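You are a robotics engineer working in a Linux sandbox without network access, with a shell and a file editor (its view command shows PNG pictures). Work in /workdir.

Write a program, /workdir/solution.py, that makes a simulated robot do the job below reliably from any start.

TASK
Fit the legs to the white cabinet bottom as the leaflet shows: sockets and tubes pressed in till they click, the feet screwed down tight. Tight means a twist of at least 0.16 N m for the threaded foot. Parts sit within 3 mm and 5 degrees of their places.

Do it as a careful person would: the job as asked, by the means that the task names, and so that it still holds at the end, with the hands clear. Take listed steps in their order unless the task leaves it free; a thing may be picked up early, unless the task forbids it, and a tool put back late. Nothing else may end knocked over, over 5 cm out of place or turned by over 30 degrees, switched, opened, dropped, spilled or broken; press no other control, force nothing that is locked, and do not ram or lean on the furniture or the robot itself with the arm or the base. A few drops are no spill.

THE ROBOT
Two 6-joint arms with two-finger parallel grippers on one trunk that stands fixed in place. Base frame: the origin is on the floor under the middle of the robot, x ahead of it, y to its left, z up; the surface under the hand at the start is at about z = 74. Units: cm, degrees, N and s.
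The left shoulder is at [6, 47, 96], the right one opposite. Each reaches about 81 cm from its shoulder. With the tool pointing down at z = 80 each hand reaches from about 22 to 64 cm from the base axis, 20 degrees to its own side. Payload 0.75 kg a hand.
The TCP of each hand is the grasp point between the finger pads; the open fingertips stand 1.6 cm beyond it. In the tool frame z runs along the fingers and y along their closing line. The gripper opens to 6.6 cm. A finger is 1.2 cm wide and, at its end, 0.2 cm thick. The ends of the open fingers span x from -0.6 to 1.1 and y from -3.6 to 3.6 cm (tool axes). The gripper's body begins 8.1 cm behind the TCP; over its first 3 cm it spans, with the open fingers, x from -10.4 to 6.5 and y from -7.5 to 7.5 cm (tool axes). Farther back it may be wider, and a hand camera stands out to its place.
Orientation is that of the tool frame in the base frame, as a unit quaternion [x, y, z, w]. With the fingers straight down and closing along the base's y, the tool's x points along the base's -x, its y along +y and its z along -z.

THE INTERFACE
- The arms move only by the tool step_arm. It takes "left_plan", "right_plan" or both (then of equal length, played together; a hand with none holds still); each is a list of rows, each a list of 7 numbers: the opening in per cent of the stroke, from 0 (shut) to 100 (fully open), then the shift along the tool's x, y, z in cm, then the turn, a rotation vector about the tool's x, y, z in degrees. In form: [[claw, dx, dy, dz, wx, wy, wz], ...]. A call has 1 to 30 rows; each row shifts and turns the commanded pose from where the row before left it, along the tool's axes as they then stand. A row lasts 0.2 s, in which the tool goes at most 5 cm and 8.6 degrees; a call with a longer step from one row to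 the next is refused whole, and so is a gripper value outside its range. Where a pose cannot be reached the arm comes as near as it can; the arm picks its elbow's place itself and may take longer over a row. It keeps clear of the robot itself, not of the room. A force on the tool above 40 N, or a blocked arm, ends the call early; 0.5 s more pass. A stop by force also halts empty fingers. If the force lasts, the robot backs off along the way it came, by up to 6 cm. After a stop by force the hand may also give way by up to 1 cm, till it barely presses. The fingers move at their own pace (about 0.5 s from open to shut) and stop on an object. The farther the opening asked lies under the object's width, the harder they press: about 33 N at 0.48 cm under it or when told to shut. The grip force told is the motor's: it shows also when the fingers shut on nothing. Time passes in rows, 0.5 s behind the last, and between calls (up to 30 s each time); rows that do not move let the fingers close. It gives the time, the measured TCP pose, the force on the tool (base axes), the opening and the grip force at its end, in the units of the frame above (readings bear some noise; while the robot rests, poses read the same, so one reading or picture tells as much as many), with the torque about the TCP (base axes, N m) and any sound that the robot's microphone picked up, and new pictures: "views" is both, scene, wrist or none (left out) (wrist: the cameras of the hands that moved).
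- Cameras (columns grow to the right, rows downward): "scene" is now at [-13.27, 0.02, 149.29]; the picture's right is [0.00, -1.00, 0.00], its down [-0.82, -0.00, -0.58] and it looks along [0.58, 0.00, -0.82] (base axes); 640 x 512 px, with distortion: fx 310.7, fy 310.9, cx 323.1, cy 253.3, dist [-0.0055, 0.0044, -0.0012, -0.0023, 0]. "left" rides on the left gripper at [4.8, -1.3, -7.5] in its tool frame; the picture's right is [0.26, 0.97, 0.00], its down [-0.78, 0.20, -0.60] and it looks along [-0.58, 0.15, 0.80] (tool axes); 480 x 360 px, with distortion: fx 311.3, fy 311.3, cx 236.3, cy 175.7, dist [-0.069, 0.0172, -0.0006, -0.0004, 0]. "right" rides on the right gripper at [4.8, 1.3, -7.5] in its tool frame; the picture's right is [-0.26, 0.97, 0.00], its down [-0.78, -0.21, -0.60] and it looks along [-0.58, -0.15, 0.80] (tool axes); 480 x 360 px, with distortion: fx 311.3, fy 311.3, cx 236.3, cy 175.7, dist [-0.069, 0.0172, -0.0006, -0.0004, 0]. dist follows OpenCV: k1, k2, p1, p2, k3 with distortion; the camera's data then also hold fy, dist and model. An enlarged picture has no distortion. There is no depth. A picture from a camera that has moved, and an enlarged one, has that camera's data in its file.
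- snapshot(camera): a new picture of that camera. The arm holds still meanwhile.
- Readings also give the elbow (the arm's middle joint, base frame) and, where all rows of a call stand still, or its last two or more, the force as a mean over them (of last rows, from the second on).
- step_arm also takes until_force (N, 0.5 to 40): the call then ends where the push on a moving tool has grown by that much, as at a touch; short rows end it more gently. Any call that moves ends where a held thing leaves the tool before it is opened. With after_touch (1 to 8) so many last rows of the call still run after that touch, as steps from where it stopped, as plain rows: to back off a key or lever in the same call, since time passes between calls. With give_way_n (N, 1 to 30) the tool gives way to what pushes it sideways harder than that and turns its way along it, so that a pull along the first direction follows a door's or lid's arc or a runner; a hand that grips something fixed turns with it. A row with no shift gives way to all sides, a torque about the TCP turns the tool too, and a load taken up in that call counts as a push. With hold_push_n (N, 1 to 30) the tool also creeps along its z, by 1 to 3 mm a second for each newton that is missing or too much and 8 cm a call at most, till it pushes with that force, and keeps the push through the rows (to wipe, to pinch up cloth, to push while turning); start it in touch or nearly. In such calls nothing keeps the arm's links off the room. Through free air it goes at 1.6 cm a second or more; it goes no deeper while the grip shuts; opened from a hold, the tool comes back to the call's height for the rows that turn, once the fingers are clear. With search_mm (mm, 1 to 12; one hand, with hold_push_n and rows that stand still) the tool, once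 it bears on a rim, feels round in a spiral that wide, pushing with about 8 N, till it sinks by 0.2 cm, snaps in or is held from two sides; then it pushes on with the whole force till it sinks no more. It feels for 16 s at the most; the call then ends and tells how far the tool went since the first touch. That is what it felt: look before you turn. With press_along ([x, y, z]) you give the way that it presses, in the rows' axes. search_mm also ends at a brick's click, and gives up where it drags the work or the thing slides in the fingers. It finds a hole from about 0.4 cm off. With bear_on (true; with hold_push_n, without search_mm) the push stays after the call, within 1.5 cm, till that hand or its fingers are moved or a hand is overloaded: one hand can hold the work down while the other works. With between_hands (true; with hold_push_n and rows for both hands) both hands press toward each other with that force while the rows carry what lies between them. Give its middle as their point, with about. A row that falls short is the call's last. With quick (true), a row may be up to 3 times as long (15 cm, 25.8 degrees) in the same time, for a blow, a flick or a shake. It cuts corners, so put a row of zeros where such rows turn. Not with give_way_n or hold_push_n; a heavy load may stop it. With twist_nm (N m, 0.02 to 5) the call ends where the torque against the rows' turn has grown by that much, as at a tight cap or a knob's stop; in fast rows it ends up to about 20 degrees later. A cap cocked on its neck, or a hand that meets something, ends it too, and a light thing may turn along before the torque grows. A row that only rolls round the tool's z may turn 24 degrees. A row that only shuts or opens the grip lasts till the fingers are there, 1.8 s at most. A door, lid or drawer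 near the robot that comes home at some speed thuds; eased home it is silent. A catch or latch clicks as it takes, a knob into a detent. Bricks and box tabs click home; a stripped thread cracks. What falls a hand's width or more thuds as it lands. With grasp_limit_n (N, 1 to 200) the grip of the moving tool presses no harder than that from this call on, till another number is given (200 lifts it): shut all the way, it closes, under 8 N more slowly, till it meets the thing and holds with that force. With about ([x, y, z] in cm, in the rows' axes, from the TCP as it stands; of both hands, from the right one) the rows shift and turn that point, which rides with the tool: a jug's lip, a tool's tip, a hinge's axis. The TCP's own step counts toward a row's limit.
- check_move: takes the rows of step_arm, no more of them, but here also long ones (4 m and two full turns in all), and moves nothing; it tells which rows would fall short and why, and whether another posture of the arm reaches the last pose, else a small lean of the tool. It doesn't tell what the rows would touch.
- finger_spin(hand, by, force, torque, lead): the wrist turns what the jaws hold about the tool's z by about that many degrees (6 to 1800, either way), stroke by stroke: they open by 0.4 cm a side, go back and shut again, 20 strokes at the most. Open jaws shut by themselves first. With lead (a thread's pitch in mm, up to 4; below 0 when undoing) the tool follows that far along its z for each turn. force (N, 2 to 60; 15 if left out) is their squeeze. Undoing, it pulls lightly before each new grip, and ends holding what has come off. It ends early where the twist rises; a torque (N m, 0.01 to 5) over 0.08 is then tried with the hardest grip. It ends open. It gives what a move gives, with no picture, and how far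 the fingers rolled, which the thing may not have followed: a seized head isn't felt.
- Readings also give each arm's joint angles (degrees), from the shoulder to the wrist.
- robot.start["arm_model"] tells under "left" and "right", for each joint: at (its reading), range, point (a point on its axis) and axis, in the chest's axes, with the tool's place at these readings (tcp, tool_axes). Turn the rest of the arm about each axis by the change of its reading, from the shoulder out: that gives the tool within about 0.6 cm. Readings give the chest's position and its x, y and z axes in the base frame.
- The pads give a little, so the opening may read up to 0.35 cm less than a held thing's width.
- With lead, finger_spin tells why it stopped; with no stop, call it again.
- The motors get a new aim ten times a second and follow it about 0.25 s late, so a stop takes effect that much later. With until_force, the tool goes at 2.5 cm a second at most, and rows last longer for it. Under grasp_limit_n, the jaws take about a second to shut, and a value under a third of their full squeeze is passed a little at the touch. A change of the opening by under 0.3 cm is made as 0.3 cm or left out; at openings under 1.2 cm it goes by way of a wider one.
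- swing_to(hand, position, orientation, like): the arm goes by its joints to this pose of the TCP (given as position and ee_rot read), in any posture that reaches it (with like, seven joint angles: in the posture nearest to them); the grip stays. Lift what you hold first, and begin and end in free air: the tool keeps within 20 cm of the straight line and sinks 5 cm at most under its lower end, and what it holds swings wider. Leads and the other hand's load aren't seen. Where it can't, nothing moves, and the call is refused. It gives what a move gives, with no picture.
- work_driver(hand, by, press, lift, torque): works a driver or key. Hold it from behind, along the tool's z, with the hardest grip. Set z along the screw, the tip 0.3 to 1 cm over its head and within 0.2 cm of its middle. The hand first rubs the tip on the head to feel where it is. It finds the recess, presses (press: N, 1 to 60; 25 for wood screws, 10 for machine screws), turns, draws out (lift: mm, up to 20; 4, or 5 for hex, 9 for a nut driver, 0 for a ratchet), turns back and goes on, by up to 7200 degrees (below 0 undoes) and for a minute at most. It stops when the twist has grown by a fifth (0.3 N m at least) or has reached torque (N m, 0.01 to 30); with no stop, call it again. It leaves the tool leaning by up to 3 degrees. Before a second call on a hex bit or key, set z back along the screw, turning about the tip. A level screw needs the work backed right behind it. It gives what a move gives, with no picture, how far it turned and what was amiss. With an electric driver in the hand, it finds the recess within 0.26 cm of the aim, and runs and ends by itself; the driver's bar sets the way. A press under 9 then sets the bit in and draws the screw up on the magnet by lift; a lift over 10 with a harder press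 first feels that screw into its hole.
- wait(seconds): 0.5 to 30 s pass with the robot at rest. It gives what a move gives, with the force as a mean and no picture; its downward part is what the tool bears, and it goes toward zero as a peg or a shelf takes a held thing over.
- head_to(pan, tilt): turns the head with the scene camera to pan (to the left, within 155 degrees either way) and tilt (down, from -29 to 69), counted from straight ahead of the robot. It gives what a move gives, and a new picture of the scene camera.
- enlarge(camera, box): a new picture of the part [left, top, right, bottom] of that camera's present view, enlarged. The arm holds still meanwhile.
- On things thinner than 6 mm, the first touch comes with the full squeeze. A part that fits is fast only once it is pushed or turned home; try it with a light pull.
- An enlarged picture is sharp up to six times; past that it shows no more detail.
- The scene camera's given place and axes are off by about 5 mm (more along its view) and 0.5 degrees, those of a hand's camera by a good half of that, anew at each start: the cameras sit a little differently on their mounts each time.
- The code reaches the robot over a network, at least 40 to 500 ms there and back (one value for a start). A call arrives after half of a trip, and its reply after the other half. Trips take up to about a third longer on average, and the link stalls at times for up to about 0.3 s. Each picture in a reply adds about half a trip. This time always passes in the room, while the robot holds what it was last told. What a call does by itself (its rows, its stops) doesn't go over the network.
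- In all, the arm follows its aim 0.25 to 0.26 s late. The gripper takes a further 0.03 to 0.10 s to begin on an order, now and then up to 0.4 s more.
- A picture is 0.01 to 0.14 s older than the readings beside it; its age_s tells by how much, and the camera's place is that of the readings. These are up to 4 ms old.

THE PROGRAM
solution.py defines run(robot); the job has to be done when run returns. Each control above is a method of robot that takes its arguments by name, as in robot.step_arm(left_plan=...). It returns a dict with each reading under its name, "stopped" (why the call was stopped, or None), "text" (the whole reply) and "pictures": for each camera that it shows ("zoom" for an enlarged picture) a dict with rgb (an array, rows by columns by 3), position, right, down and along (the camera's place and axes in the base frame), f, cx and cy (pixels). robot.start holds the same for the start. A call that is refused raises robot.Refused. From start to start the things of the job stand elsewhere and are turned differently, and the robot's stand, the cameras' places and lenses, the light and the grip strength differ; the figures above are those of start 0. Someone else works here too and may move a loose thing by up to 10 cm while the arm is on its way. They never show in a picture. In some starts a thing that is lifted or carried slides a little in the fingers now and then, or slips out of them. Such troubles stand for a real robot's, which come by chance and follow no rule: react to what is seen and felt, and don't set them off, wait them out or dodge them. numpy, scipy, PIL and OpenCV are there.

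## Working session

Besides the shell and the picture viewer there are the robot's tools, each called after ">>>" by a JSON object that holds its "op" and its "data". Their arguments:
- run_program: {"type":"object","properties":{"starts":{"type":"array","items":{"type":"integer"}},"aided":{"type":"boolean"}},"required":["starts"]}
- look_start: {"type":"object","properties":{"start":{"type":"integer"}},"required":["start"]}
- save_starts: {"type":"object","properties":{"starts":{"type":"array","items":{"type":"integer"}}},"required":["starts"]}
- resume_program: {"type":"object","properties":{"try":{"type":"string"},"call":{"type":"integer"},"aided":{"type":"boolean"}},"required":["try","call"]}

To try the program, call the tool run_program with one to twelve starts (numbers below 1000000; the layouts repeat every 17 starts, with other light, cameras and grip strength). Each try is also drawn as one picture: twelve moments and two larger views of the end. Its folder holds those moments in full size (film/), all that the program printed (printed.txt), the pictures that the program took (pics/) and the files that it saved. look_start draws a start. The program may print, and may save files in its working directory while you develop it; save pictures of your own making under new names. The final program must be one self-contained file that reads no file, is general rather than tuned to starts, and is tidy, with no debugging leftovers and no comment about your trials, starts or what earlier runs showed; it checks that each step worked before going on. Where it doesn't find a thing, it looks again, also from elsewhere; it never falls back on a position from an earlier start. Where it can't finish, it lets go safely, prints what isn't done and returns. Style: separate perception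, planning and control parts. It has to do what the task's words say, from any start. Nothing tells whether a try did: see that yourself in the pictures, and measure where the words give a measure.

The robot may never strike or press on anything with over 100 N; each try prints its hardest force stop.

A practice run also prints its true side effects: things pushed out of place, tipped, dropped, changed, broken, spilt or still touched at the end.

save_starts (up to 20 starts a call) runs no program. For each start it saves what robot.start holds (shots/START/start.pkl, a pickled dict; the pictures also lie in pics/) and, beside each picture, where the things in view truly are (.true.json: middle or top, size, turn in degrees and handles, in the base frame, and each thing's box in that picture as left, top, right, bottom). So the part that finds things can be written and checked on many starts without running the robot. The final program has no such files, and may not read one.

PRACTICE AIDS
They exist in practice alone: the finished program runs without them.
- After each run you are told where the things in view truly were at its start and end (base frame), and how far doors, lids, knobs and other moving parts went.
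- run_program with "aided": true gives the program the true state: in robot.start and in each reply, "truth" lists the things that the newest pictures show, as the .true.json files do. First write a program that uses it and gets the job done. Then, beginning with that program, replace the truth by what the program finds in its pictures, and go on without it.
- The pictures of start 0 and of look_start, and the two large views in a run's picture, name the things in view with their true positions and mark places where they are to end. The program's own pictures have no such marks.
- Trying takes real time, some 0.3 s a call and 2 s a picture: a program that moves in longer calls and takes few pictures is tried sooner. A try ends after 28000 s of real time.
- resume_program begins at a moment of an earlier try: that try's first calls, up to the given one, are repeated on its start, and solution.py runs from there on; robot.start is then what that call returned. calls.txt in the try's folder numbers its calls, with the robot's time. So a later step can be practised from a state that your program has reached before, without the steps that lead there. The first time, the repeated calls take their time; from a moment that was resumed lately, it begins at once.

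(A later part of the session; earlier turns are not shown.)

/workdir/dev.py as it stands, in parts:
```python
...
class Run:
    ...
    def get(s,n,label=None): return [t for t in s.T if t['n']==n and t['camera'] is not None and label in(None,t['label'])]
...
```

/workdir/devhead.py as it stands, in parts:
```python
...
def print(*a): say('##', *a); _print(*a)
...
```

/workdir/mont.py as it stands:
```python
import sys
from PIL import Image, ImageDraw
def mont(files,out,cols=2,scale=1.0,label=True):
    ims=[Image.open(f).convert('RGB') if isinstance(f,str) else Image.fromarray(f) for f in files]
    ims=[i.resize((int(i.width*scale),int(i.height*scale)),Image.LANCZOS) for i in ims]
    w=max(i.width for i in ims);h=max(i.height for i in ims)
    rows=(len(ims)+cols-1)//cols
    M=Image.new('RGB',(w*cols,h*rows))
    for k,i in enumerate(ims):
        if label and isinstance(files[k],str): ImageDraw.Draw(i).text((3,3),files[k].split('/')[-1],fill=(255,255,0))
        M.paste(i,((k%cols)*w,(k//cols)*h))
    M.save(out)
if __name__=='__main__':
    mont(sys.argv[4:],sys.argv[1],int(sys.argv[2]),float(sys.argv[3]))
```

>>> {"op": "run_program", "data": {"starts": [69,75,80,82], "aided": false}}

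```text
start 69: the program ran to its end; ended at 1933 s after 978 calls; force stops 0; side effects: none; picture: runs/031_start69/film.png
truly, at the start (base frame, cm): drilled cabinet bottom middle [46.0, -5.0, 74.9], turned -90.0 degrees; leg socket middle [40.8, 32.0, 77.4], turned -93.0 degrees; leg socket middle [52.5, 40.9, 75.8], turned 130.0 degrees; leg socket middle [32.4, 32.5, 77.4], turned -93.0 degrees; leg socket middle [31.8, 22.3, 77.4], turned -93.0 degrees; leg tube middle [54.9, 13.3, 75.8], turned -13.0 degrees; leg tube middle [62.8, -23.7, 75.8], turned 48.0 degrees; leg tube middle [36.4, 14.2, 75.8], turned -72.0 degrees; leg tube middle [46.3, -22.8, 75.8], turned 116.0 degrees; threaded foot middle [45.5, -30.9, 76.6], turned -90.0 degrees; threaded foot middle [56.5, -49.0, 75.5], turned -88.0 degrees; threaded foot middle [37.0, -30.9, 76.6], turned -90.0 degrees; threaded foot middle [37.7, -48.9, 75.8], turned -9.0 degrees; foot board middle [46.0, -36.0, 75.3], turned -90.0 degrees; socket board middle [41.1, 26.9, 75.3], turned -93.0 degrees
truly, at the end (base frame, cm): drilled cabinet bottom middle [43.3, -4.4, 74.9], turned -85.0 degrees; leg socket middle [34.7, 3.9, 76.6], turned -85.0 degrees; leg socket middle [36.4, -14.1, 76.6], turned 95.0 degrees; leg socket middle [52.0, -12.6, 76.6], turned 95.0 degrees; leg socket middle [50.3, 5.3, 76.6], turned -84.0 degrees; leg tube middle [34.7, 3.9, 80.3], turned -14.0 degrees; leg tube middle [36.4, -14.1, 80.3], turned 0.0 degrees; leg tube middle [52.0, -12.6, 80.3], turned -28.0 degrees; leg tube middle [50.3, 5.3, 80.3], turned -59.0 degrees; threaded foot middle [34.7, 3.9, 84.3], turned -89.0 degrees; threaded foot middle [36.4, -14.1, 84.3], turned -38.0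 degrees; threaded foot middle [52.0, -12.6, 84.3], turned -127.0 degrees; threaded foot middle [50.3, 5.3, 84.3], turned 129.0 degrees; foot board middle [46.0, -36.0, 75.3], turned -90.0 degrees; socket board middle [41.1, 26.9, 75.3], turned -93.0 degrees
socket 1 is fast
socket 2 is fast
socket 3 is fast
socket 4 is fast
tube 1 is fast
tube 2 is fast
tube 3 is fast
tube 4 is fast
foot 1 is fast
foot 2 is fast
foot 3 is fast
foot 4 is fast
all four legs are fitted
real 7069 sim 1932.4

start 75: the program ran to its end; ended at 1985 s after 954 calls; force stops 0; side effects: none; picture: runs/031_start75/film.png
truly, at the start (base frame, cm): drilled cabinet bottom middle [46.0, -10.0, 74.9], turned -90.0 degrees; leg socket middle [51.0, 35.3, 75.8], turned 153.0 degrees; leg socket middle [45.5, 15.9, 77.4], turned -90.0 degrees; leg socket middle [36.5, 34.7, 75.8], turned -23.0 degrees; leg socket middle [34.3, 7.3, 76.0], turned 12.0 degrees; leg tube middle [47.7, 8.0, 75.8], turned 170.0 degrees; leg tube middle [49.8, -28.3, 75.8], turned -166.0 degrees; leg tube middle [54.5, 16.5, 78.9], turned -90.0 degrees; leg tube middle [48.0, -53.6, 75.8], turned -2.0 degrees; threaded foot middle [36.0, -54.7, 75.5], turned -144.0 degrees; threaded foot middle [59.6, -28.2, 75.8], turned -120.0 degrees; threaded foot middle [37.0, -35.9, 76.6], turned -90.0 degrees; threaded foot middle [61.9, -49.6, 75.8], turned 9.0 degrees; foot board middle [46.0, -41.0, 75.3], turned -90.0 degrees; socket board middle [46.0, 21.0, 75.3], turned -90.0 degrees
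truly, at the end (base frame, cm): drilled cabinet bottom middle [44.4, -9.3, 74.9], turned -87.0 degrees; leg socket middle [36.1, -0.7, 76.6], turned 93.0 degrees; leg socket middle [51.7, 0.2, 76.6], turned 92.0 degrees; leg socket middle [52.7, -17.8, 76.6], turned -87.0 degrees; leg socket middle [37.1, -18.7, 76.6], turned -88.0 degrees; leg tube middle [51.7, 0.2, 80.3], turned -47.0 degrees; leg tube middle [37.1, -18.7, 80.3], turned -121.0 degrees; leg tube middle [36.1, -0.7, 80.3], turned -122.0 degrees; leg tube middle [52.7, -17.8, 80.3], turned -82.0 degrees; threaded foot middle [37.1, -18.7, 84.3], turned -69.0 degrees; threaded foot middle [52.7, -17.8, 84.3], turned -47.0 degrees; threaded foot middle [51.7, 0.2, 84.3], turned 9.0 degrees; threaded foot middle [36.1, -0.7, 84.3], turned 127.0 degrees; foot board middle [46.0, -41.0, 75.3], turned -90.0 degrees
socket 1 is fast
socket 2 is fast
socket 3 is fast
socket 4 is fast
tube 1 is fast
tube 2 is fast
tube 3 is fast
tube 4 is fast
foot 1 is fast
foot 2 is fast
foot 3 is fast
foot 4 is fast
all four legs are fitted
real 7160 sim 1984.1

start 80: the program ran to its end; ended at 2302 s after 1083 calls; force stops 0; side effects: none; picture: runs/031_start80/film.png
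truly, at the start (base frame, cm): drilled cabinet bottom middle [50.0, -10.1, 74.9], turned -91.0 degrees; leg socket middle [61.2, 34.4, 76.6], turned -78.0 degrees; leg socket middle [60.8, 8.0, 75.8], turned 180.0 degrees; leg socket middle [49.7, 35.0, 75.8], turned -169.0 degrees; leg socket middle [35.6, 25.4, 75.8], turned 89.0 degrees; leg tube middle [50.9, 7.9, 75.8], turned -6.0 degrees; leg tube middle [57.9, -55.3, 75.8], turned -177.0 degrees; leg tube middle [59.5, 16.5, 78.9], turned -90.0 degrees; leg tube middle [64.4, -52.9, 75.8], turned -155.0 degrees; threaded foot middle [50.5, -35.9, 76.6], turned -90.0 degrees; threaded foot middle [67.0, -44.8, 75.8], turned -97.0 degrees; threaded foot middle [44.1, -54.6, 75.5], turned -97.0 degrees; threaded foot middle [51.9, -28.0, 75.8], turned -106.0 degrees; foot board middle [51.0, -41.0, 75.3], turned -90.0 degrees; socket board middle [51.0, 21.0, 75.3], turned -90.0 degrees
truly, at the end (base frame, cm): drilled cabinet bottom middle [54.3, -9.6, 74.9], turned -83.0 degrees; leg socket middle [45.4, -1.7, 76.6], turned 97.0 degrees; leg socket middle [47.6, -19.5, 76.6], turned 97.0 degrees; leg socket middle [63.1, -17.6, 76.6], turned -83.0 degrees; leg socket middle [60.9, 0.2, 76.6], turned -83.0 degrees; leg tube middle [60.9, 0.2, 80.3], turned -178.0 degrees; leg tube middle [47.6, -19.5, 80.3], turned 148.0 degrees; leg tube middle [63.1, -17.6, 80.3], turned -129.0 degrees; leg tube middle [45.4, -1.7, 80.3], turned 111.0 degrees; threaded foot middle [60.9, 0.2, 84.3], turned 12.0 degrees; threaded foot middle [45.4, -1.7, 84.3], turned -54.0 degrees; threaded foot middle [47.6, -19.5, 84.3], turned -55.0 degrees; threaded foot middle [63.1, -17.6, 84.3], turned -100.0 degrees; foot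 board middle [51.0, -41.0, 75.3], turned -90.0 degrees
socket 1 is fast
socket 2 is fast
socket 3 is fast
socket 4 is fast
tube 1 is fast
tube 2 is fast
tube 3 is fast
tube 4 is fast
the panel is not where it was seen
foot 1 is fast
foot 2 is fast
foot 3 is fast
foot 4 is fast
all four legs are fitted
real 8728 sim 2301.0

start 82: the program ran to its end; ended at 1975 s after 932 calls; force stops 0; side effects: none; picture: runs/031_start82/film.png
truly, at the start (base frame, cm): drilled cabinet bottom middle [46.0, -5.0, 74.9], turned -90.0 degrees; leg socket middle [45.5, 31.1, 77.4], turned -90.0 degrees; leg socket middle [55.5, 12.3, 75.8], turned 162.0 degrees; leg socket middle [30.7, 37.0, 75.8], turned -103.0 degrees; leg socket middle [30.7, 13.4, 75.8], turned -75.0 degrees; leg tube middle [55.5, 38.9, 75.8], turned -14.0 degrees; leg tube middle [36.5, -23.5, 75.8], turned 174.0 degrees; leg tube middle [45.3, 12.8, 75.8], turned 176.0 degrees; leg tube middle [54.5, -40.5, 78.9], turned -90.0 degrees; threaded foot middle [47.3, -23.3, 75.8], turned -156.0 degrees; threaded foot middle [35.2, -49.1, 75.5], turned -90.0 degrees; threaded foot middle [46.7, -48.5, 75.5], turned -56.0 degrees; threaded foot middle [58.1, -48.7, 75.8], turned -134.0 degrees; foot board middle [46.0, -36.0, 75.3], turned -90.0 degrees; socket board middle [46.0, 26.0, 75.3], turned -90.0 degrees
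truly, at the end (base frame, cm): drilled cabinet bottom middle [43.9, -4.7, 74.9], turned -88.0 degrees; leg socket middle [35.7, 4.0, 76.6], turned -88.0 degrees; leg socket middle [52.1, -13.4, 76.6], turned 92.0 degrees; leg socket middle [36.5, -14.0, 76.6], turned 92.0 degrees; leg socket middle [51.3, 4.6, 76.6], turned 92.0 degrees; leg tube middle [36.5, -14.0, 80.3], turned 146.0 degrees; leg tube middle [51.3, 4.6, 80.3], turned -53.0 degrees; leg tube middle [52.1, -13.4, 80.3], turned 142.0 degrees; leg tube middle [35.7, 4.0, 80.3], turned -37.0 degrees; threaded foot middle [35.7, 4.0, 84.3], turned -137.0 degrees; threaded foot middle [51.3, 4.6, 84.3], turned -138.0 degrees; threaded foot middle [36.5, -14.0, 84.3], turned -13.0 degrees; threaded foot middle [52.1, -13.4, 84.3], turned -43.0 degrees; foot board middle [46.0, -36.0, 75.3], turned -90.0 degrees
socket 1 is fast
socket 2 is fast
socket 3 is fast
socket 4 is fast
tube 1 is fast
tube 2 is fast
tube 3 is fast
the tube is not where it was seen
tube 4 is fast
foot 1 is fast
foot 2 is fast
foot 3 is fast
foot 4 is fast
all four legs are fitted
real 7133 sim 1973.8
```

```bash
cd /workdir; grep -E "slab|goal|##" runs/031_start80/dev.txt | awk '{print}' | grep -vE "slab 1\.[0-9]+ moved \[ ?-?0\.0?[0-9]? +-?0\.0?[0-9]? " | cut -c1-140; for s in 69 75 80 82; do echo == $s; grep -B1 -E "## foot . is" runs/031_start$s/dev.txt | grep tighten| cut -c1-150; grep -c tighten runs/031_start$s/dev.txt; done
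```

```text
  85    226 ## socket 1 is fast
  85    226    goal [-9.  0.  0.  0.  0.  0.]
  94    239    goal [-1.55 -1.04 -0.05  0.07  0.18 -5.37]
 129    308 ## socket 2 is fast
 138    322    slab 1.78 moved [-0.14  0.09 -0.    0.09 -0.05  0.44]
 185    442 ## socket 3 is fast
 247    561 ## socket 4 is fast
 261    596    goal [-0.01 -1.45  0.03  0.07 -0.02  0.04]
 264    599    goal [ 0.19 -0.47  0.03  0.02 -0.07 -1.1 ]
 334    757 ## tube 1 is fast
 343    770    slab 1.76 moved [-0.16 -0.04  0.01  0.01 -0.05  0.18]
 388    875 ## tube 2 is fast
 449    989 ## tube 3 is fast
 511   1103 ## tube 4 is fast
 525   1133    goal [-2.01  4.55  0.01 -0.04 -0.08  0.09]
 531   1140    goal [-1.21  1.23 -0.03 -0.25 -0.    5.2 ]
 548   1172    goal [-2.03  1.52  0.02 -0.05 -0.02  0.05]
 551   1175    goal [-0.92  0.78 -0.05 -0.22  0.09  3.19]
 602   1278 ## the panel is not where it was seen
 608   1287    slab 1.59 moved [ 7.72  0.01 -0.04  0.04 -0.09  4.46]
 704   1502 ## foot 1 is fast
 709   1508    slab 1.60 moved [-0.41  0.29  0.04  0.03 -0.03 -0.64]
 716   1530    goal [-9.04  1.54 -0.01 -0.07 -0.04  0.08]
 725   1542    goal [-1.39  0.98 -0.06 -0.28  0.18  5.22]
 817   1754 ## foot 2 is fast
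 920   1994 ## foot 3 is fast
 932   2017    goal [15.44 -4.65 -0.01 -0.08 -0.05  7.39]
 947   2037    goal [ 0.95 -0.9  -0.04 -0.26 -0.08 -2.8 ]
 964   2066    goal [ 0.9  -0.89  0.01  0.01 -0.01 -2.78]
 967   2070    goal [ 0.9  -0.89 -0.05 -0.22  0.01 -2.79]
 984   2098    goal [ 0.9  -0.88  0.   -0.03 -0.05 -2.75]
 987   2101    goal [ 0.82 -0.87 -0.03 -0.19 -0.13 -2.78]
1078   2294 ## foot 4 is fast
1083   2301 ## all four legs are fitted
1083   2301 ## real 8728 sim 2301.0
== 69
 637   1240    tighten torque [0.16 0.56 0.57] F [ 4.9 -4.5 12.5] gone [  0.06   0.03  -0.12   2.36  -2.67 -20.96]
 771   1489    tighten torque [-0.84  0.04  0.48] F [ 5.7  7.7 14.7] gone [ -0.01   0.01  -0.09   3.11   2.18 -20.34]
 855   1684    tighten torque [-0.11  0.68  0.68] F [ 2.3  0.1 12.2] gone [-0.08  0.02 -0.06  1.47 -2.74 -8.35]
 969   1918    tighten torque [-0.6  -0.42  0.74] F [-0.1  4.1 11.3] gone [ -0.    -0.02  -0.12   2.98   3.5  -16.03]
51
== 75
 629   1283    tighten torque [0.04 0.75 0.53] F [ 7.2 -6.8 14.4] gone [-0.06  0.06 -0.05 -0.02 -1.94 -8.08]
 722   1496    tighten torque [-0.96  0.18  0.44] F [ 9.3  9.6 16.3] gone [ -0.01  -0.05  -0.08   1.97   2.01 -16.67]
 831   1737    tighten torque [-0.28  0.49  0.57] F [ 0.3  4.1 10.3] gone [  0.02   0.03  -0.12   1.24  -3.19 -12.61]
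 944   1970    tighten torque [-1.07 -0.17  0.45] F [ 5.3  8.  13.3] gone [-0.   -0.08 -0.05  1.56  1.29 -7.06]
36
== 80
 700   1495    tighten torque [ 0.68 -0.26  0.64] F [ 7.5 -2.6 13.4] gone [-0.03  0.19  0.   -0.52  1.14  0.09]
 813   1749    tighten torque [-1.08  0.06  0.43] F [ 5.1  5.3 12.4] gone [-0.   -0.06 -0.07  1.95  1.69 -8.25]
 916   1988    tighten torque [0.07 1.01 0.45] F [  6.5 -10.3  15.8] gone [-0.07  0.05 -0.06  1.5  -2.32 -8.41]
1074   2288    tighten torque [-1.05 -0.02  0.43] F [ 6.7  6.6 14.1] gone [ -0.01  -0.03  -0.11   1.74   1.42 -10.75]
21
== 82
 605   1265    tighten torque [-0.28  0.45  0.61] F [-3.4  6.3  8.8] gone [-0.07  0.01  0.02  0.34 -0.9  -4.07]
 698   1476    tighten torque [-0.76  0.09  0.44] F [ 5.1  7.4 14.1] gone [  0.02  -0.06  -0.18   3.16   2.18 -19.77]
 809   1722    tighten torque [-0.02  0.71  0.45] F [ 3.8 -3.8 10.8] gone [ -0.01   0.    -0.08   2.15  -3.86 -19.04]
 923   1960    tighten torque [-0.79  0.19  0.75] F [ 6.7 10.5 15.5] gone [ -0.01  -0.04  -0.19   3.86   4.41 -20.43]
44
```

View /workdir/runs/031_start80/film.png

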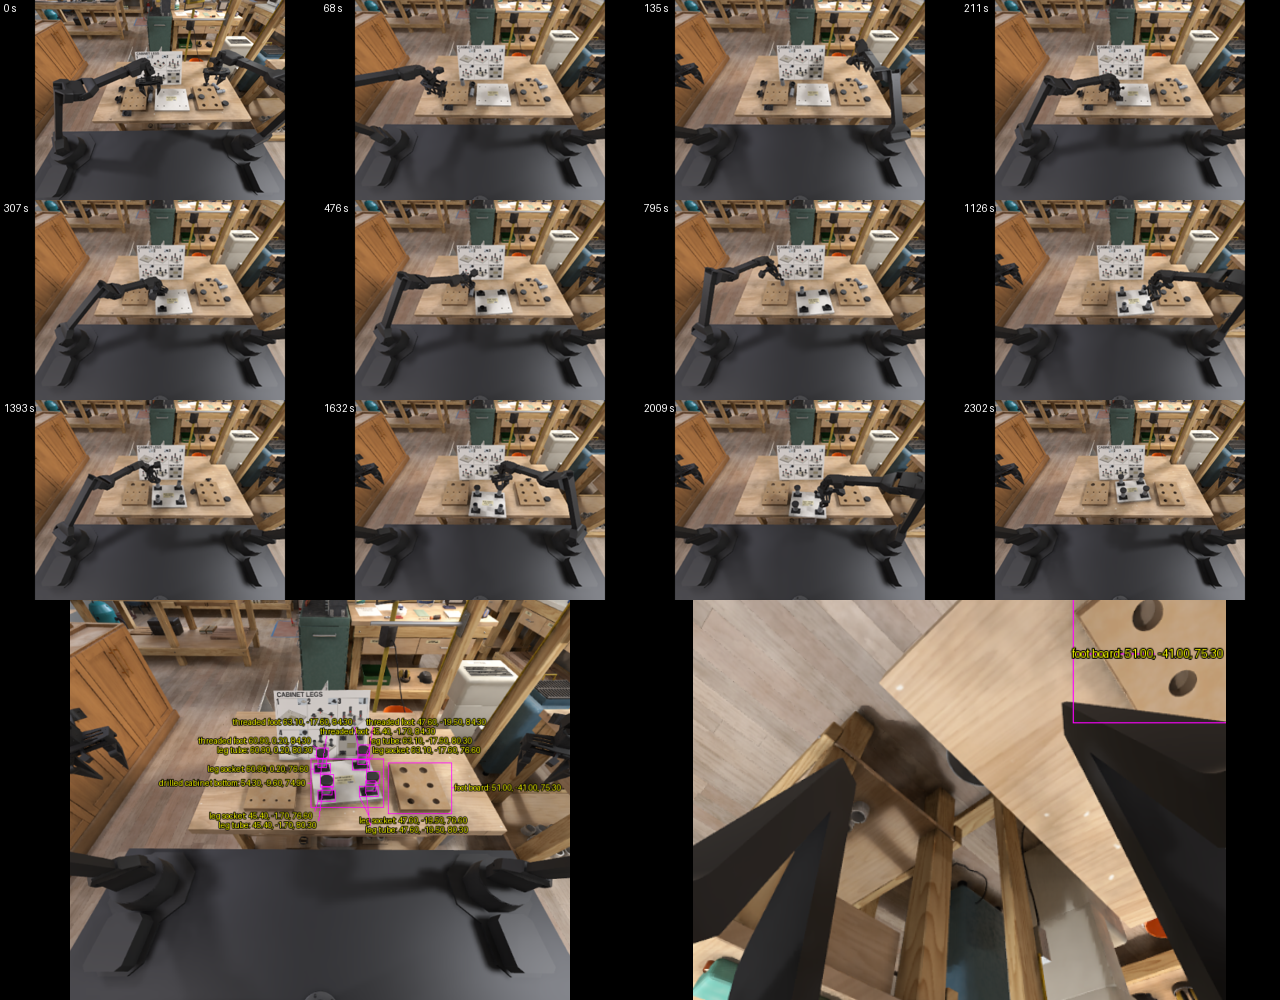

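```bash
cd /workdir; awk '$1>=552 && $1<=640' runs/031_start80/dev.txt | cut -c1-170; awk '$1>=925 && $1<=995' runs/031_start80/dev.txt | cut -c1-170
```

```text
 552   1176    slide [ 0.41 -0.34  0.01 -0.04  0.04 -1.89] F [ 3.1  0.2 -3.9]
 554   1178    panel 0.72 moved [ 0.01 -0.    0.    0.03 -0.03 -1.18]
 562   1188    slab 1.80 moved [-0.02  0.01 -0.06 -0.25  0.13 -0.13]
 562   1188 foot at [ 50.21 -35.92  76.7 ] tilt 0 to (9.0, -7.8) by right cost 5.9
 565   1208    part 0.71 at [ 50.27 -35.94  76.69] tilt 0 off [ 0.06 -0.02 -0.01]
 565   1208    pick cost 6.1 lean 20 roll [0. 0. 0.] opening 6.6
 567   1212    at grasp [ 0.09  0.03  0.11  0.2   0.02 -0.06] F [-8.  -2.7  3.3]
 570   1216    held 0.69 gap 4.8 moved [ 0.07  0.02  0.07  0.14  0.22 -0.13]
 573   1223    held 0.66 gap 4.8 moved [ 0.    0.    0.01 -0.06  0.11  0.06]
 573   1223    panel 0.65 moved [ 0.06  0.05 -0.08 -0.04 -0.05 -0.  ]
 573   1223    place (9.0, -7.8) cost 2.3
 576   1226    held 0.64 gap 4.8 moved [ 0.    0.   -0.    0.1  -0.04 -0.09]
 576   1226    panel 0.74 moved [ 0.03  0.01  0.01 -0.02  0.05 -0.05]
 577   1227      down [-0.07 -0.06  1.82] bias [0.04 0.03 0.15]
 578   1228      down [ 0.01 -0.05  1.58] bias [0.03 0.06 0.18]
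 578   1228    near [ 0.01 -0.05  1.58]
 579   1229    probe [0.04 0.02 1.21] F [ 6.7  8.  12.1]
 579   1229    in [0.04 0.02 1.21] F [ 6.7  8.  12.1]
 580   1230    panel 0.73 moved [ 0.06  0.01  0.01 -0.04  0.07 -0.08]
 589   1251    panel 0.76 moved [ 0.14 -0.2   0.06  0.04  0.   -0.32]
 589   1251    height 0.72 miss [-0.02  0.03  1.19] tilt 0.4 upright True
 592   1261    turn 0-21 miss [-0.11  0.   -0.49  0.39  0.33 -0.05] torque [-0.04 -0.35  0.1 ] F [-16.6  15.1  -0.6] gap 4.87
 592   1261    stroke 105 total 105
 596   1268    panel 0.72 moved [ 0.13 -0.08  0.02  0.03  0.01 -0.27]
 596   1268    height 0.72 miss [-0.04  0.04  1.07] tilt 0.2 upright True
 598   1274    ! None stopped in row 6 (left hand): the held thing left the tool; the commanded pose is now the measured one
 598   1274    stroke 0 total 145
 602   1278    panel 0.17 moved [-0.16  1.65  0.02  0.1   0.01  0.84]
 602   1278 ## the panel is not where it was seen
 608   1287    slab 1.59 moved [ 7.72  0.01 -0.04  0.04 -0.09  4.46]
 612   1305    panel hidden
 612   1305    height 0.70 miss [-0.08 -0.02  1.04] tilt 0.6 upright True
 615   1314    turn 0-17 miss [-0.05  0.05 -0.01  0.15 -0.01  0.04] torque [-0.08 -0.19  0.11] F [-18.4  12.8  -0.1] gap 4.9
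 615   1314    stroke 85 total 85
 619   1321    panel hidden
 619   1321    height 0.72 miss [-0.03 -0.05  0.89] tilt 0.2 upright True
 622   1330    turn 0-17 miss [-0.06  0.18 -0.51  0.67 -0.04 -0.08] torque [ 0.05 -0.34  0.1 ] F [-19.4  12.2   0.2] gap 4.9
 622   1330    stroke 85 total 170
 626   1337    panel hidden
 626   1337    height 0.71 miss [ 0.01 -0.04  0.82] tilt 0.3 upright True
 629   1346    turn 0-17 miss [ 0.01  0.05  0.02  0.19 -0.05 -0.05] torque [-0.06 -0.18  0.11] F [-18.7  13.4  -0.1] gap 4.87
 629   1346    stroke 85 total 255
 633   1352    panel hidden
 633   1352    height 0.71 miss [-0.05 -0.03  0.77] tilt 0.6 upright True
 636   1361    turn 0-17 miss [ 0.07  0.26 -0.52  0.74 -0.13 -0.04] torque [-0.08 -0.37  0.11] F [-19.3  14.3  -0.7] gap 4.87
 636   1361    stroke 85 total 340
 640   1368    panel hidden
 640   1368    height 0.71 miss [-0.05 -0.07  0.68] tilt 0.7 upright True
 925   2000    slab 1.79 moved [ 0.04  0.04  0.06 -0.   -0.04  0.02]
 929   2012    panel 0.75 moved [ 0.02 -0.    0.01  0.08  0.05 -0.02]
 929   2012    height 0.66 miss [ 0.05 -0.02 -0.05] tilt 0.7 upright True
 931   2016    at grasp [ 0.14  0.01  0.04  0.03 -0.22 -0.03] F [0.8 2.2 4.2]
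 932   2017    goal [15.44 -4.65 -0.01 -0.08 -0.05  7.39]
 933   2019    slide [-0.62  0.36  0.01  0.04  0.24  2.08] F [-12.5  -5.9   1.8]
 935   2021    panel 0.71 moved [ 0.12 -0.02 -0.    0.16  0.06  0.22]
 936   2023    slide [-0.44  0.32 -0.02  0.13  0.37  2.04] F [-13.5  -5.6   0.1]
 938   2025    panel 0.72 moved [ 0.04  0.02  0.01  0.02 -0.06  0.11]
 939   2027    slide [-0.44  0.47 -0.01 -0.07  0.42  2.13] F [-13.3  -6.7   1.9]
 941   2029    panel 0.72 moved [ 0.04  0.03 -0.01 -0.05 -0.05  0.11]
 942   2031    slide [-0.53  0.45 -0.01  0.14  0.31  2.27] F [-15.4  -4.3  -0.2]
 944   2033    panel 0.72 moved [ 0.03  0.02  0.02 -0.01  0.06  0.05]
 945   2035    slide [-0.49  0.54 -0.01  0.15  0.29  2.54] F [-17.7  -6.7   1.1]
 947   2037    panel 0.71 moved [ 0.03  0.02 -0.01  0.06  0.01  0.1 ]
 947   2037    goal [ 0.95 -0.9  -0.04 -0.26 -0.08 -2.8 ]
 948   2039    slide [-0.45  0.54 -0.01  0.2   0.16  2.46] F [-15.4  -6.5   1.9]
 950   2041    panel 0.71 moved [ 0.01 -0.02 -0.01 -0.06  0.03  0.26]
 958   2051    slab 1.69 moved [-0.    0.03 -0.02 -0.2  -0.12 -0.06]
 961   2062    panel 0.75 moved [ 0.   -0.04 -0.01 -0.01  0.01  0.01]
 961   2062    height 0.68 miss [ 0.05 -0.02 -0.06] tilt 0.6 upright True
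 963   2065    at grasp [0.01 0.06 0.05 0.13 0.12 0.24] F [3.  1.  3.6]
 964   2066    goal [ 0.9  -0.89  0.01  0.01 -0.01 -2.78]
 965   2068    slide [-0.41  0.54  0.01  0.22  0.11  2.57] F [-11.6  -3.    1.6]
 967   2070    panel 0.71 moved [ 0.02 -0.03  0.02  0.22 -0.02  0.12]
 967   2070    goal [ 0.9  -0.89 -0.05 -0.22  0.01 -2.79]
 968   2071    slide [-0.39  0.54  0.    0.24  0.13  2.6 ] F [-13.9  -4.5  -2.1]
 970   2073    panel 0.72 moved [ 0.   -0.02  0.01  0.03  0.09  0.08]
 978   2083    slab 1.69 moved [-0.    0.03 -0.05 -0.25 -0.08 -0.06]
 981   2093    panel 0.75 moved [-0.02 -0.03  0.    0.03  0.06  0.01]
 981   2093    height 0.68 miss [ 0.05 -0.02 -0.05] tilt 0.6 upright True
 983   2096    at grasp [ 0.08 -0.06  0.02 -0.01 -0.11 -0.13] F [2.4 1.7 3.6]
 984   2098    goal [ 0.9  -0.88  0.   -0.03 -0.05 -2.75]
 985   2099    slide [-0.41  0.53  0.    0.07  0.25  2.54] F [-16.7  -7.1   3.5]
 987   2101    panel 0.71 moved [0.13 0.01 0.01 0.16 0.07 0.19]
 987   2101    goal [ 0.82 -0.87 -0.03 -0.19 -0.13 -2.78]
 988   2102    slide [-0.33  0.52  0.   -0.01 -0.    2.68] F [-3.   1.7 -2.5]
 990   2104    panel 0.71 moved [ 0.    0.01  0.01  0.06 -0.04  0.07]
```

```bash
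cd /workdir; cat > x7.py <<'EOF'
from dev import *
R=Run('31:80')
for n in range(588,604):
    name,kw,r=R.L[n]
    h='left' if 'left_plan' in kw or kw.get('hand')=='left' else 'right'
    print(n,name,h,len(kw.get(h+'_plan',[])),r.get('time'),r.get(h+'_position'),r.get(h+'_force'),r.get(h+'_finger_gap'),list((r.get('pictures') or {})))
EOF
python3 x7.py
```

```text
588 swing_to left 0 1250.2 [47.78, 1.95, 90.71] [4.4, -6.9, 0.3] 6.6 []
589 step_arm left 1 1251.1 [47.72, 2.07, 90.34] [2.8, -3.8, 0.1] 6.6 ['left']
590 step_arm left 5 1253.3 [48.67, 2.16, 87.12] [-8.7, 10.8, 0.3] 6.6 []
591 step_arm left 6 1256.6 [48.68, 2.16, 86.81] [-3.9, 3.4, 2.0] 4.87 []
592 step_arm left 19 1261.1 [48.39, 2.3, 85.7] [-16.6, 15.1, -0.6] 4.87 []
593 step_arm left 3 1262.6 [48.38, 2.34, 85.71] [-0.9, 0.2, 0.2] 6.57 []
594 step_arm left 15 1266.3 [48.61, 2.16, 87.8] [-5.1, 8.5, 0.1] 6.57 []
595 swing_to left 0 1267.3 [48.58, 2.23, 87.6] [-7.4, 8.7, -2.4] 6.57 []
596 step_arm left 1 1268.2 [48.71, 2.05, 88.11] [5.5, -9.1, 0.9] 6.57 ['left']
597 step_arm left 3 1269.9 [48.67, 2.06, 87.4] [-0.5, -1.1, -2.9] 6.57 []
598 step_arm left 6 1273.5 [48.97, 1.86, 88.09] [4.4, -5.0, 1.1] 3.75 []
599 step_arm left 3 1275.0 [48.9, 2.01, 87.69] [-5.8, 8.9, -1.7] 6.6 []
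600 step_arm left 1 1276.1 [48.87, 2.08, 88.16] [-5.2, 6.3, -2.5] 6.6 []
601 swing_to left 0 1277.0 [48.78, 2.11, 88.19] [-6.9, 6.6, -1.9] 6.6 []
602 step_arm left 1 1277.9 [48.88, 1.95, 88.61] [5.6, -6.8, 1.3] 6.6 ['left']
603 step_arm left 3 1280.6 [48.41, 2.51, 91.58] [8.7, -11.2, -1.6] 6.6 []
```

>>> {"op": "run_program", "data": {"starts": [102,105,106,110], "aided": false}}

```text
start 102: the program ran to its end; ended at 1640 s after 881 calls; force stops 0; side effects: none; picture: runs/032_start102/film.png
truly, at the start (base frame, cm): drilled cabinet bottom middle [51.0, 0.0, 74.9], turned -90.0 degrees; leg socket middle [50.4, 44.3, 76.6], turned -75.0 degrees; leg socket middle [50.5, 25.9, 77.4], turned -90.0 degrees; leg socket middle [63.3, 44.5, 76.0], turned -16.0 degrees; leg socket middle [49.6, 17.8, 75.8], turned 26.0 degrees; leg tube middle [59.5, 35.5, 78.9], turned -90.0 degrees; leg tube middle [59.4, -24.9, 78.9], turned -88.0 degrees; leg tube middle [59.5, 26.5, 78.9], turned -90.0 degrees; leg tube middle [51.9, -16.0, 75.8], turned 93.0 degrees; threaded foot middle [50.4, -24.6, 76.6], turned -88.0 degrees; threaded foot middle [46.9, -42.9, 75.5], turned 140.0 degrees; threaded foot middle [41.9, -24.8, 76.6], turned -88.0 degrees; threaded foot middle [55.4, -42.3, 75.5], turned 112.0 degrees; socket board middle [51.0, 31.0, 75.3], turned -90.0 degrees; foot board middle [51.1, -29.6, 75.3], turned -88.0 degrees
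truly, at the end (base frame, cm): drilled cabinet bottom middle [48.8, 0.8, 74.9], turned -89.0 degrees; leg socket middle [56.8, -8.1, 76.6], turned -89.0 degrees; leg socket middle [40.9, 9.6, 76.6], turned -89.0 degrees; leg socket middle [56.5, 9.9, 76.6], turned -89.0 degrees; leg socket middle [41.2, -8.4, 76.6], turned -89.0 degrees; leg tube middle [56.5, 9.9, 80.3], turned 140.0 degrees; leg tube middle [41.2, -8.4, 80.3], turned -72.0 degrees; leg tube middle [40.9, 9.6, 80.3], turned -125.0 degrees; leg tube middle [56.8, -8.1, 80.3], turned 73.0 degrees; threaded foot middle [40.9, 9.6, 84.3], turned -62.0 degrees; threaded foot middle [56.5, 9.9, 84.3], turned -169.0 degrees; threaded foot middle [56.8, -8.1, 84.3], turned -151.0 degrees; threaded foot middle [41.2, -8.4, 84.3], turned 152.0 degrees
socket 1 is fast
socket 2 is fast
socket 3 is fast
socket 4 is fast
tube 1 is fast
tube 2 is fast
tube 3 is fast
tube 4 is fast
foot 1 is fast
the panel is not where it was seen
foot 2 is fast
foot 3 is fast
foot 4 is fast
all four legs are fitted
real 5828 sim 1639.2

start 105: the program ran to its end; ended at 1731 s after 869 calls; force stops 0; side effects: none; picture: runs/032_start105/film.png
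truly, at the start (base frame, cm): drilled cabinet bottom middle [43.7, 1.6, 74.9], turned 1.0 degrees; leg socket middle [59.8, 22.9, 75.8], turned 23.0 degrees; leg socket middle [50.4, 21.7, 75.8], turned -162.0 degrees; leg socket middle [52.0, 51.1, 75.8], turned -78.0 degrees; leg socket middle [35.6, 21.5, 75.8], turned 44.0 degrees; leg tube middle [55.7, 41.0, 78.9], turned -88.0 degrees; leg tube middle [56.0, -22.6, 78.9], turned -91.0 degrees; leg tube middle [58.6, 48.3, 75.8], turned -104.0 degrees; leg tube middle [54.8, -39.3, 75.8], turned 177.0 degrees; threaded foot middle [47.0, -21.9, 76.6], turned -91.0 degrees; threaded foot middle [33.0, -40.0, 75.8], turned 163.0 degrees; threaded foot middle [41.5, -14.0, 75.8], turned -91.0 degrees; threaded foot middle [42.5, -39.1, 75.8], turned -84.0 degrees; foot board middle [47.4, -27.0, 75.3], turned -91.0 degrees
truly, at the end (base frame, cm): drilled cabinet bottom middle [41.8, 2.1, 74.9], turned 3.0 degrees; leg socket middle [33.3, -6.2, 76.6], turned 3.0 degrees; leg socket middle [51.2, -5.2, 76.6], turned -177.0 degrees; leg socket middle [50.3, 10.4, 76.6], turned -177.0 degrees; leg socket middle [32.3, 9.3, 76.6], turned 3.0 degrees; leg tube middle [50.3, 10.4, 80.3], turned -125.0 degrees; leg tube middle [51.2, -5.2, 80.3], turned -121.0 degrees; leg tube middle [33.3, -6.2, 80.3], turned 127.0 degrees; leg tube middle [32.3, 9.3, 80.3], turned -56.0 degrees; threaded foot middle [51.2, -5.2, 84.3], turned -2.0 degrees; threaded foot middle [50.3, 10.4, 84.3], turned -60.0 degrees; threaded foot middle [32.3, 9.3, 84.3], turned -37.0 degrees; threaded foot middle [33.3, -6.2, 84.3], turned -6.0 degrees; socket board middle [47.3, 36.1, 75.3], turned -88.0 degrees
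socket 1 is fast
the socket cannot be put in as it is held
socket 2 is fast
socket 3 is fast
socket 4 is fast
tube 1 is fast
tube 2 is fast
tube 3 is fast
tube 4 is fast
foot 1 is fast
foot 2 is fast
foot 3 is fast
foot 4 is fast
all four legs are fitted
real 5960 sim 1731.1

start 106: the program ran to its end; ended at 1857 s after 907 calls; force stops 0; side effects: none; picture: runs/032_start106/film.png
truly, at the start (base frame, cm): drilled cabinet bottom middle [45.9, -4.6, 74.9], turned -88.0 degrees; leg socket middle [40.8, 33.5, 77.4], turned -92.0 degrees; leg socket middle [52.6, 14.5, 75.8], turned -153.0 degrees; leg socket middle [32.3, 33.9, 77.4], turned -92.0 degrees; leg socket middle [36.6, 15.2, 75.8], turned -1.0 degrees; leg tube middle [62.9, 43.7, 75.9], turned -153.0 degrees; leg tube middle [51.1, -23.3, 75.9], turned 76.0 degrees; leg tube middle [50.3, 42.0, 75.8], turned 49.0 degrees; leg tube middle [41.1, -23.0, 75.9], turned 90.0 degrees; threaded foot middle [38.8, -49.8, 75.8], turned 147.0 degrees; threaded foot middle [42.4, -41.5, 76.6], turned -89.0 degrees; threaded foot middle [33.2, -23.4, 75.8], turned 155.0 degrees; threaded foot middle [49.8, -49.4, 75.8], turned -148.0 degrees; foot board middle [42.8, -36.3, 75.3], turned -89.0 degrees; socket board middle [41.1, 28.4, 75.3], turned -92.0 degrees; leaflet middle [76.8, 4.1, 87.3], turned -104.0 degrees
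truly, at the end (base frame, cm): drilled cabinet bottom middle [43.7, -4.1, 74.9], turned -86.0 degrees; leg socket middle [35.2, 4.3, 76.6], turned -86.0 degrees; leg socket middle [36.6, -13.7, 76.6], turned 95.0 degrees; leg socket middle [50.7, 5.5, 76.6], turned -86.0 degrees; leg socket middle [52.2, -12.4, 76.6], turned -86.0 degrees; leg tube middle [35.2, 4.3, 80.3], turned 20.0 degrees; leg tube middle [36.6, -13.7, 80.3], turned -38.0 degrees; leg tube middle [52.2, -12.4, 80.3], turned 26.0 degrees; leg tube middle [50.7, 5.5, 80.3], turned -23.0 degrees; threaded foot middle [36.6, -13.7, 84.3], turned -115.0 degrees; threaded foot middle [52.2, -12.4, 84.3], turned -59.0 degrees; threaded foot middle [35.2, 4.3, 84.3], turned -170.0 degrees; threaded foot middle [50.7, 5.5, 84.3], turned 35.0 degrees; foot board middle [42.8, -36.3, 75.3], turned -89.0 degrees; socket board middle [41.1, 28.5, 75.3], turned -92.0 degrees
socket 1 is fast
socket 2 is fast
socket 3 is fast
socket 4 is fast
tube 1 is fast
the tube slipped out of the left hand
tube 2 is fast
tube 3 is fast
the tube slipped out of the right hand
tube 4 is fast
foot 1 is fast
foot 2 is fast
foot 3 is fast
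foot 4 is fast
all four legs are fitted
real 6390 sim 1856.0

start 110: the program ran to its end; ended at 1830 s after 941 calls; force stops 0; side effects: none; picture: runs/032_start110/film.png
truly, at the start (base frame, cm): drilled cabinet bottom middle [46.0, 0.0, 74.9], turned -90.0 degrees; leg socket middle [58.5, 45.7, 75.8], turned 153.0 degrees; leg socket middle [45.0, 27.3, 77.4], turned -92.0 degrees; leg socket middle [36.9, 37.8, 77.4], turned -92.0 degrees; leg socket middle [36.5, 27.6, 77.4], turned -92.0 degrees; leg tube middle [50.0, 44.4, 75.8], turned -86.0 degrees; leg tube middle [31.3, -43.2, 75.8], turned 135.0 degrees; leg tube middle [52.8, 17.4, 75.8], turned -17.0 degrees; leg tube middle [54.5, -35.5, 78.9], turned -90.0 degrees; threaded foot middle [59.2, -17.8, 75.8], turned 165.0 degrees; threaded foot middle [56.8, -45.0, 75.5], turned -55.0 degrees; threaded foot middle [38.4, -19.2, 75.9], turned -115.0 degrees; threaded foot middle [37.0, -36.1, 76.6], turned -90.0 degrees; foot board middle [46.0, -31.0, 75.3], turned -90.0 degrees; socket board middle [45.7, 32.4, 75.3], turned -92.0 degrees
truly, at the end (base frame, cm): drilled cabinet bottom middle [43.2, 1.0, 74.9], turned -84.0 degrees; leg socket middle [36.3, -8.8, 76.6], turned 96.0 degrees; leg socket middle [51.9, -7.1, 76.6], turned 96.0 degrees; leg socket middle [50.0, 10.8, 76.6], turned -84.0 degrees; leg socket middle [34.4, 9.1, 76.6], turned -84.0 degrees; leg tube middle [36.3, -8.8, 80.3], turned 157.0 degrees; leg tube middle [34.4, 9.1, 80.3], turned -98.0 degrees; leg tube middle [51.9, -7.1, 80.3], turned -28.0 degrees; leg tube middle [50.0, 10.8, 80.3], turned 35.0 degrees; threaded foot middle [34.4, 9.1, 84.3], turned -118.0 degrees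; threaded foot middle [36.3, -8.8, 84.3], turned -11.0 degrees; threaded foot middle [51.9, -7.1, 84.3], turned -124.0 degrees; threaded foot middle [50.0, 10.8, 84.3], turned -35.0 degrees; socket board middle [45.6, 32.4, 75.3], turned -92.0 degrees; foot board middle [46.0, -31.0, 75.3], turned -90.0 degrees
socket 1 is fast
the socket cannot be put in as it is held
socket 2 is fast
socket 3 is fast
socket 4 is fast
tube 1 is fast
tube 2 is fast
tube 3 is fast
tube 4 is fast
foot 1 is fast
foot 2 is fast
foot 3 is fast
foot 4 is fast
all four legs are fitted
real 6426 sim 1830.0
```

```bash
cd /workdir; ls runs | tail -5; for s in 102 105 106 110; do echo == $s; grep -B1 -E "## foot . is" runs/032_start$s/dev.txt | grep tighten| cut -c1-150; grep -B7 -A4 -E "## the " runs/032_start$s/dev.txt | cut -c1-160; done
```

```text
031_start82
032_start102
032_start105
032_start106
032_start110
== 102
 537    948    tighten torque [-0.29  0.4   0.54] F [ 5.2 -1.9 11.6] gone [  0.01   0.05  -0.05   0.79  -1.64 -14.49]
 671   1212    tighten torque [-0.81  0.06  0.43] F [ 8.7  9.2 14.5] gone [-0.01 -0.04 -0.01  0.05  0.18 -2.2 ]
 756   1402    tighten torque [0.21 0.72 0.72] F [ 6.3 -9.7 16.9] gone [ -0.34  -0.    -0.04   1.56  -2.46 -10.19]
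 872   1626    tighten torque [-0.78 -0.15  0.45] F [ 5.3  7.7 15.6] gone [  0.01  -0.04  -0.05   1.2    1.68 -15.24]
 578   1024    turn 0-61 miss [-0.02 -0.05 -0.45  0.21  0.23 -0.02] torque [0.03 0.12 0.1 ] F [ 9.7  8.4 -4.9] gap 4.9
 578   1024    stroke 305 total 305
 583   1036    panel 0.72 moved [-0.05 -0.05  0.03  0.01  0.04 -0.19]
 583   1036    height 0.68 miss [-0.02  0.    0.84] tilt 0.8 upright True
 587   1052    turn 0-61 miss [ 0.31 -0.45 -0.38 -0.16  0.13 -0.31] torque [ 0.29 -0.14  0.07] F [ 9.9  6.4 -6.4] gap 4.85
 587   1052    stroke 305 total 610
 592   1064    panel 0.28 moved [ 0.44 -0.29  0.09  0.04  0.08  4.27]
 592   1064 ## the panel is not where it was seen
 599   1076    slab 1.83 moved [-1.88 -2.83 -0.02  0.04 -0.09 16.63]
 604   1090    panel 0.73 moved [ 0.   -0.03  0.01  0.06  0.05  0.  ]
 604   1090    height 0.71 miss [-0.01 -0.06 -0.04] tilt 0.5 upright True
 606   1094    at grasp [ 0.01  0.04  0.05  0.19  0.18 -0.15] F [0.1 2.8 4.5]
== 105
 538   1070    tighten torque [-0.16 -0.47  0.46] F [-5.  -2.2  9.9] gone [ -0.08  -0.02  -0.15   2.33   0.12 -21.11]
 668   1322    tighten torque [0.04 0.93 0.54] F [ 9.9 -6.2 15.9] gone [ -0.01   0.    -0.08   0.83  -1.65 -13.27]
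 756   1510    tighten torque [-0.02  0.78  0.67] F [ 4.7 -5.6 12.1] gone [ -0.     0.02  -0.09   2.37  -3.02 -18.28]
 859   1718    tighten torque [-0.3  -0.24  0.52] F [ 2.8  6.4 16.4] gone [ 0.01 -0.01 -0.02  0.02  0.06 -0.19]
  91    200    panel 0.84 moved [-0.    0.01  0.01 -0.04  0.02  0.35]
  99    210    slab 1.89 moved [-0.06 -0.03 -0.02  0.01  0.07  0.02]
  99    210 socket at [51.08 21.39 75.91] tilt 31 to (9.0, -7.8) by left cost 6.0
 102    226    part 0.75 at [51.11 21.41 75.81] tilt 32 off [ 0.03  0.02 -0.1 ]
 102    226    pick cost 6.0 lean 22 roll [0. 0. 0.] opening 6.0
 104    230    at grasp [ 0.01 -0.1  -0.06 -0.2  -0.29  0.05] F [ 2.9 -3.8  3.6]
 107    234    held 0.72 gap 3.96 moved [-0.06  0.05 -0.19 -0.61 -0.1   0.16]
 107    234 ## the socket cannot be put in as it is held
 111    240    held 0.68 gap 3.96 moved [ 0.    0.   -0.   -0.02  0.01 -0.15]
 113    242    put [ 0.04 -0.07 -0.03 -0.3  -0.27 -0.04] F [ 1.1 -0.6  8.4]
 122    257    slab 1.82 moved [ 0.  0.  0.  0.  0. -0.]
 122    257 socket at [38.09 -6.04 77.76] tilt 0 to (9.0, -7.8) by right cost 0.6
== 106
 605   1208    tighten torque [-0.46  0.5   0.6 ] F [ 2.4 -1.7 11.9] gone [-0.01  0.01 -0.01  0.01 -0.21 -0.31]
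 696   1406    tighten torque [-0.79 -0.03  0.43] F [ 8.5  8.7 15.5] gone [ -0.02   0.02  -0.13   2.26   2.24 -20.53]
 793   1616    tighten torque [0.25 0.7  0.65] F [ 6.6 -9.5 15.7] gone [ -0.02   0.01  -0.15   2.04  -3.75 -18.53]
 897   1841    tighten torque [-0.43 -0.13  0.45] F [ 3.7  5.7 14.2] gone [ 0.01 -0.01 -0.01  0.06  0.08 -0.67]
 266    516    slab 1.81 moved [-0.01 -0.01 -0.01  0.12  0.05  0.08]
 266    516 tube at [63.13 43.72 75.86] tilt 92 to (-9.0, -7.8) by left cost 12.2
 268    528    part 0.72 at [63.28 43.64 75.85] tilt 92 off [ 0.14 -0.08 -0.01]
 268    528    pick cost 12.4 lean 47 roll [ 0.  0. -0.] opening 5.2
 270    532    at grasp [ 0.1   0.02  0.09  0.35 -0.1   0.09] F [-11.8  -2.7   4.9]
 273    536    held 0.67 gap 3.26 moved [ 0.03 -0.16 -0.03  0.73  0.    1.88]
 274    538    ! None stopped in row 5 (left hand): the held thing left the tool; the commanded pose is now the measured one
 274    538 ## the tube slipped out of the left hand
 281    546    slab 1.81 moved [0. 0. 0. 0. 0. 0.]
 281    546 tube at [50.36 41.99 75.93] tilt 89 to (-9.0, -7.8) by left cost 19.6
 284    560    part 0.69 at [50.35 42.15 75.7 ] tilt 92 off [-0.01  0.15 -0.23]
 284    560    pick cost 32.0 lean 32 roll [ 0.82  1.26 -0.  ] opening 5.2
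--
 432    840    pick cost 28.4 lean 2 roll [ 0.1   0.74 -0.  ] opening 4.2
 436    847    straddle [ 0.04  0.09  0.14  0.2  -0.23  0.08]
 437    848    rolled [ 0.28  1.06  0.11  0.13 -0.1  -0.12] wanted [ 0.1   0.74 -0.  ]
 441    855    part 0.69 at [ 51.42 -22.44  75.81] tilt 92 off [ 0.01  0.03 -0.09]
 441    855    pick cost 25.6 lean 2 roll [-0. -0.  0.] opening 4.2
 443    859    at grasp [ 0.09 -0.07  0.09 -0.06  0.18 -0.14] F [2.4 1.6 3.3]
 445    862    ! None stopped in row 4 (right hand): the held thing left the tool; the commanded pose is now the measured one
 446    863 ## the tube slipped out of the right hand
 453    873    slab 1.80 moved [ 0. -0.  0.  0.  0.  0.]
 453    873 tube at [ 53.17 -23.89  75.9 ] tilt 93 to (-9.0, 7.8) by right cost 28.0
 456    893    part 0.67 at [ 53.21 -23.89  75.88] tilt 93 off [ 0.04  0.   -0.02]
 456    893    pick cost 28.1 lean 3 roll [ 0.34  1.72 -0.  ] opening 4.2
== 110
 602   1144    tighten torque [-0.45 -0.09  0.43] F [ 5.5  7.5 13.1] gone [ -0.02  -0.03  -0.06   1.43   1.   -18.78]
 711   1380    tighten torque [-0.03  0.81  0.72] F [ 7.8 -6.7 13. ] gone [ -0.02  -0.01  -0.08   2.52  -3.57 -14.11]
 797   1568    tighten torque [0.37 0.9  0.51] F [ 4.6 -4.6 15.1] gone [  0.03   0.02  -0.14   3.45  -4.79 -21.33]
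 931   1815    tighten torque [-0.41 -0.23  0.57] F [ 5.7  6.5 15.3] gone [ 0.01 -0.01  0.01  0.01  0.07 -0.3 ]
 103    226 socket at [44.69 26.93 77.45] tilt 0 to (-9.0, -7.8) by left cost 4.3
 105    244    part 0.74 at [44.74 26.96 77.43] tilt 0 off [ 0.05  0.03 -0.02]
 105    244    pick cost 4.3 lean 20 roll [0. 0. 0.] opening 6.0
 107    247    at grasp [0.   0.   0.02 0.04 0.06 0.28] F [ 1.4 -1.3  2.9]
 110    251    held 0.68 gap 3.97 moved [-0.03  0.03 -0.04 -0.13 -0.17  0.17]
 115    262    held 0.68 gap 3.97 moved [ 0.09 -0.    0.27  0.15  3.69 -0.01]
 115    262    panel 0.85 moved [-0.04  0.02  0.01 -0.    0.05  0.09]
 115    262 ## the socket cannot be put in as it is held
 117    265    held 0.69 gap 3.97 moved [-0.   -0.    0.    0.15 -0.02  0.06]
 119    267    put [ 0.12 -0.09 -0.   -0.32 -0.3  -0.14] F [-3.8  5.   5.4]
 127    279    slab 1.79 moved [ 0.05 -0.01 -0.01  0.   -0.05 -0.08]
 127    279 socket at [36.1  -0.05 77.75] tilt 0 to (-9.0, -7.8) by right cost 0.1
```

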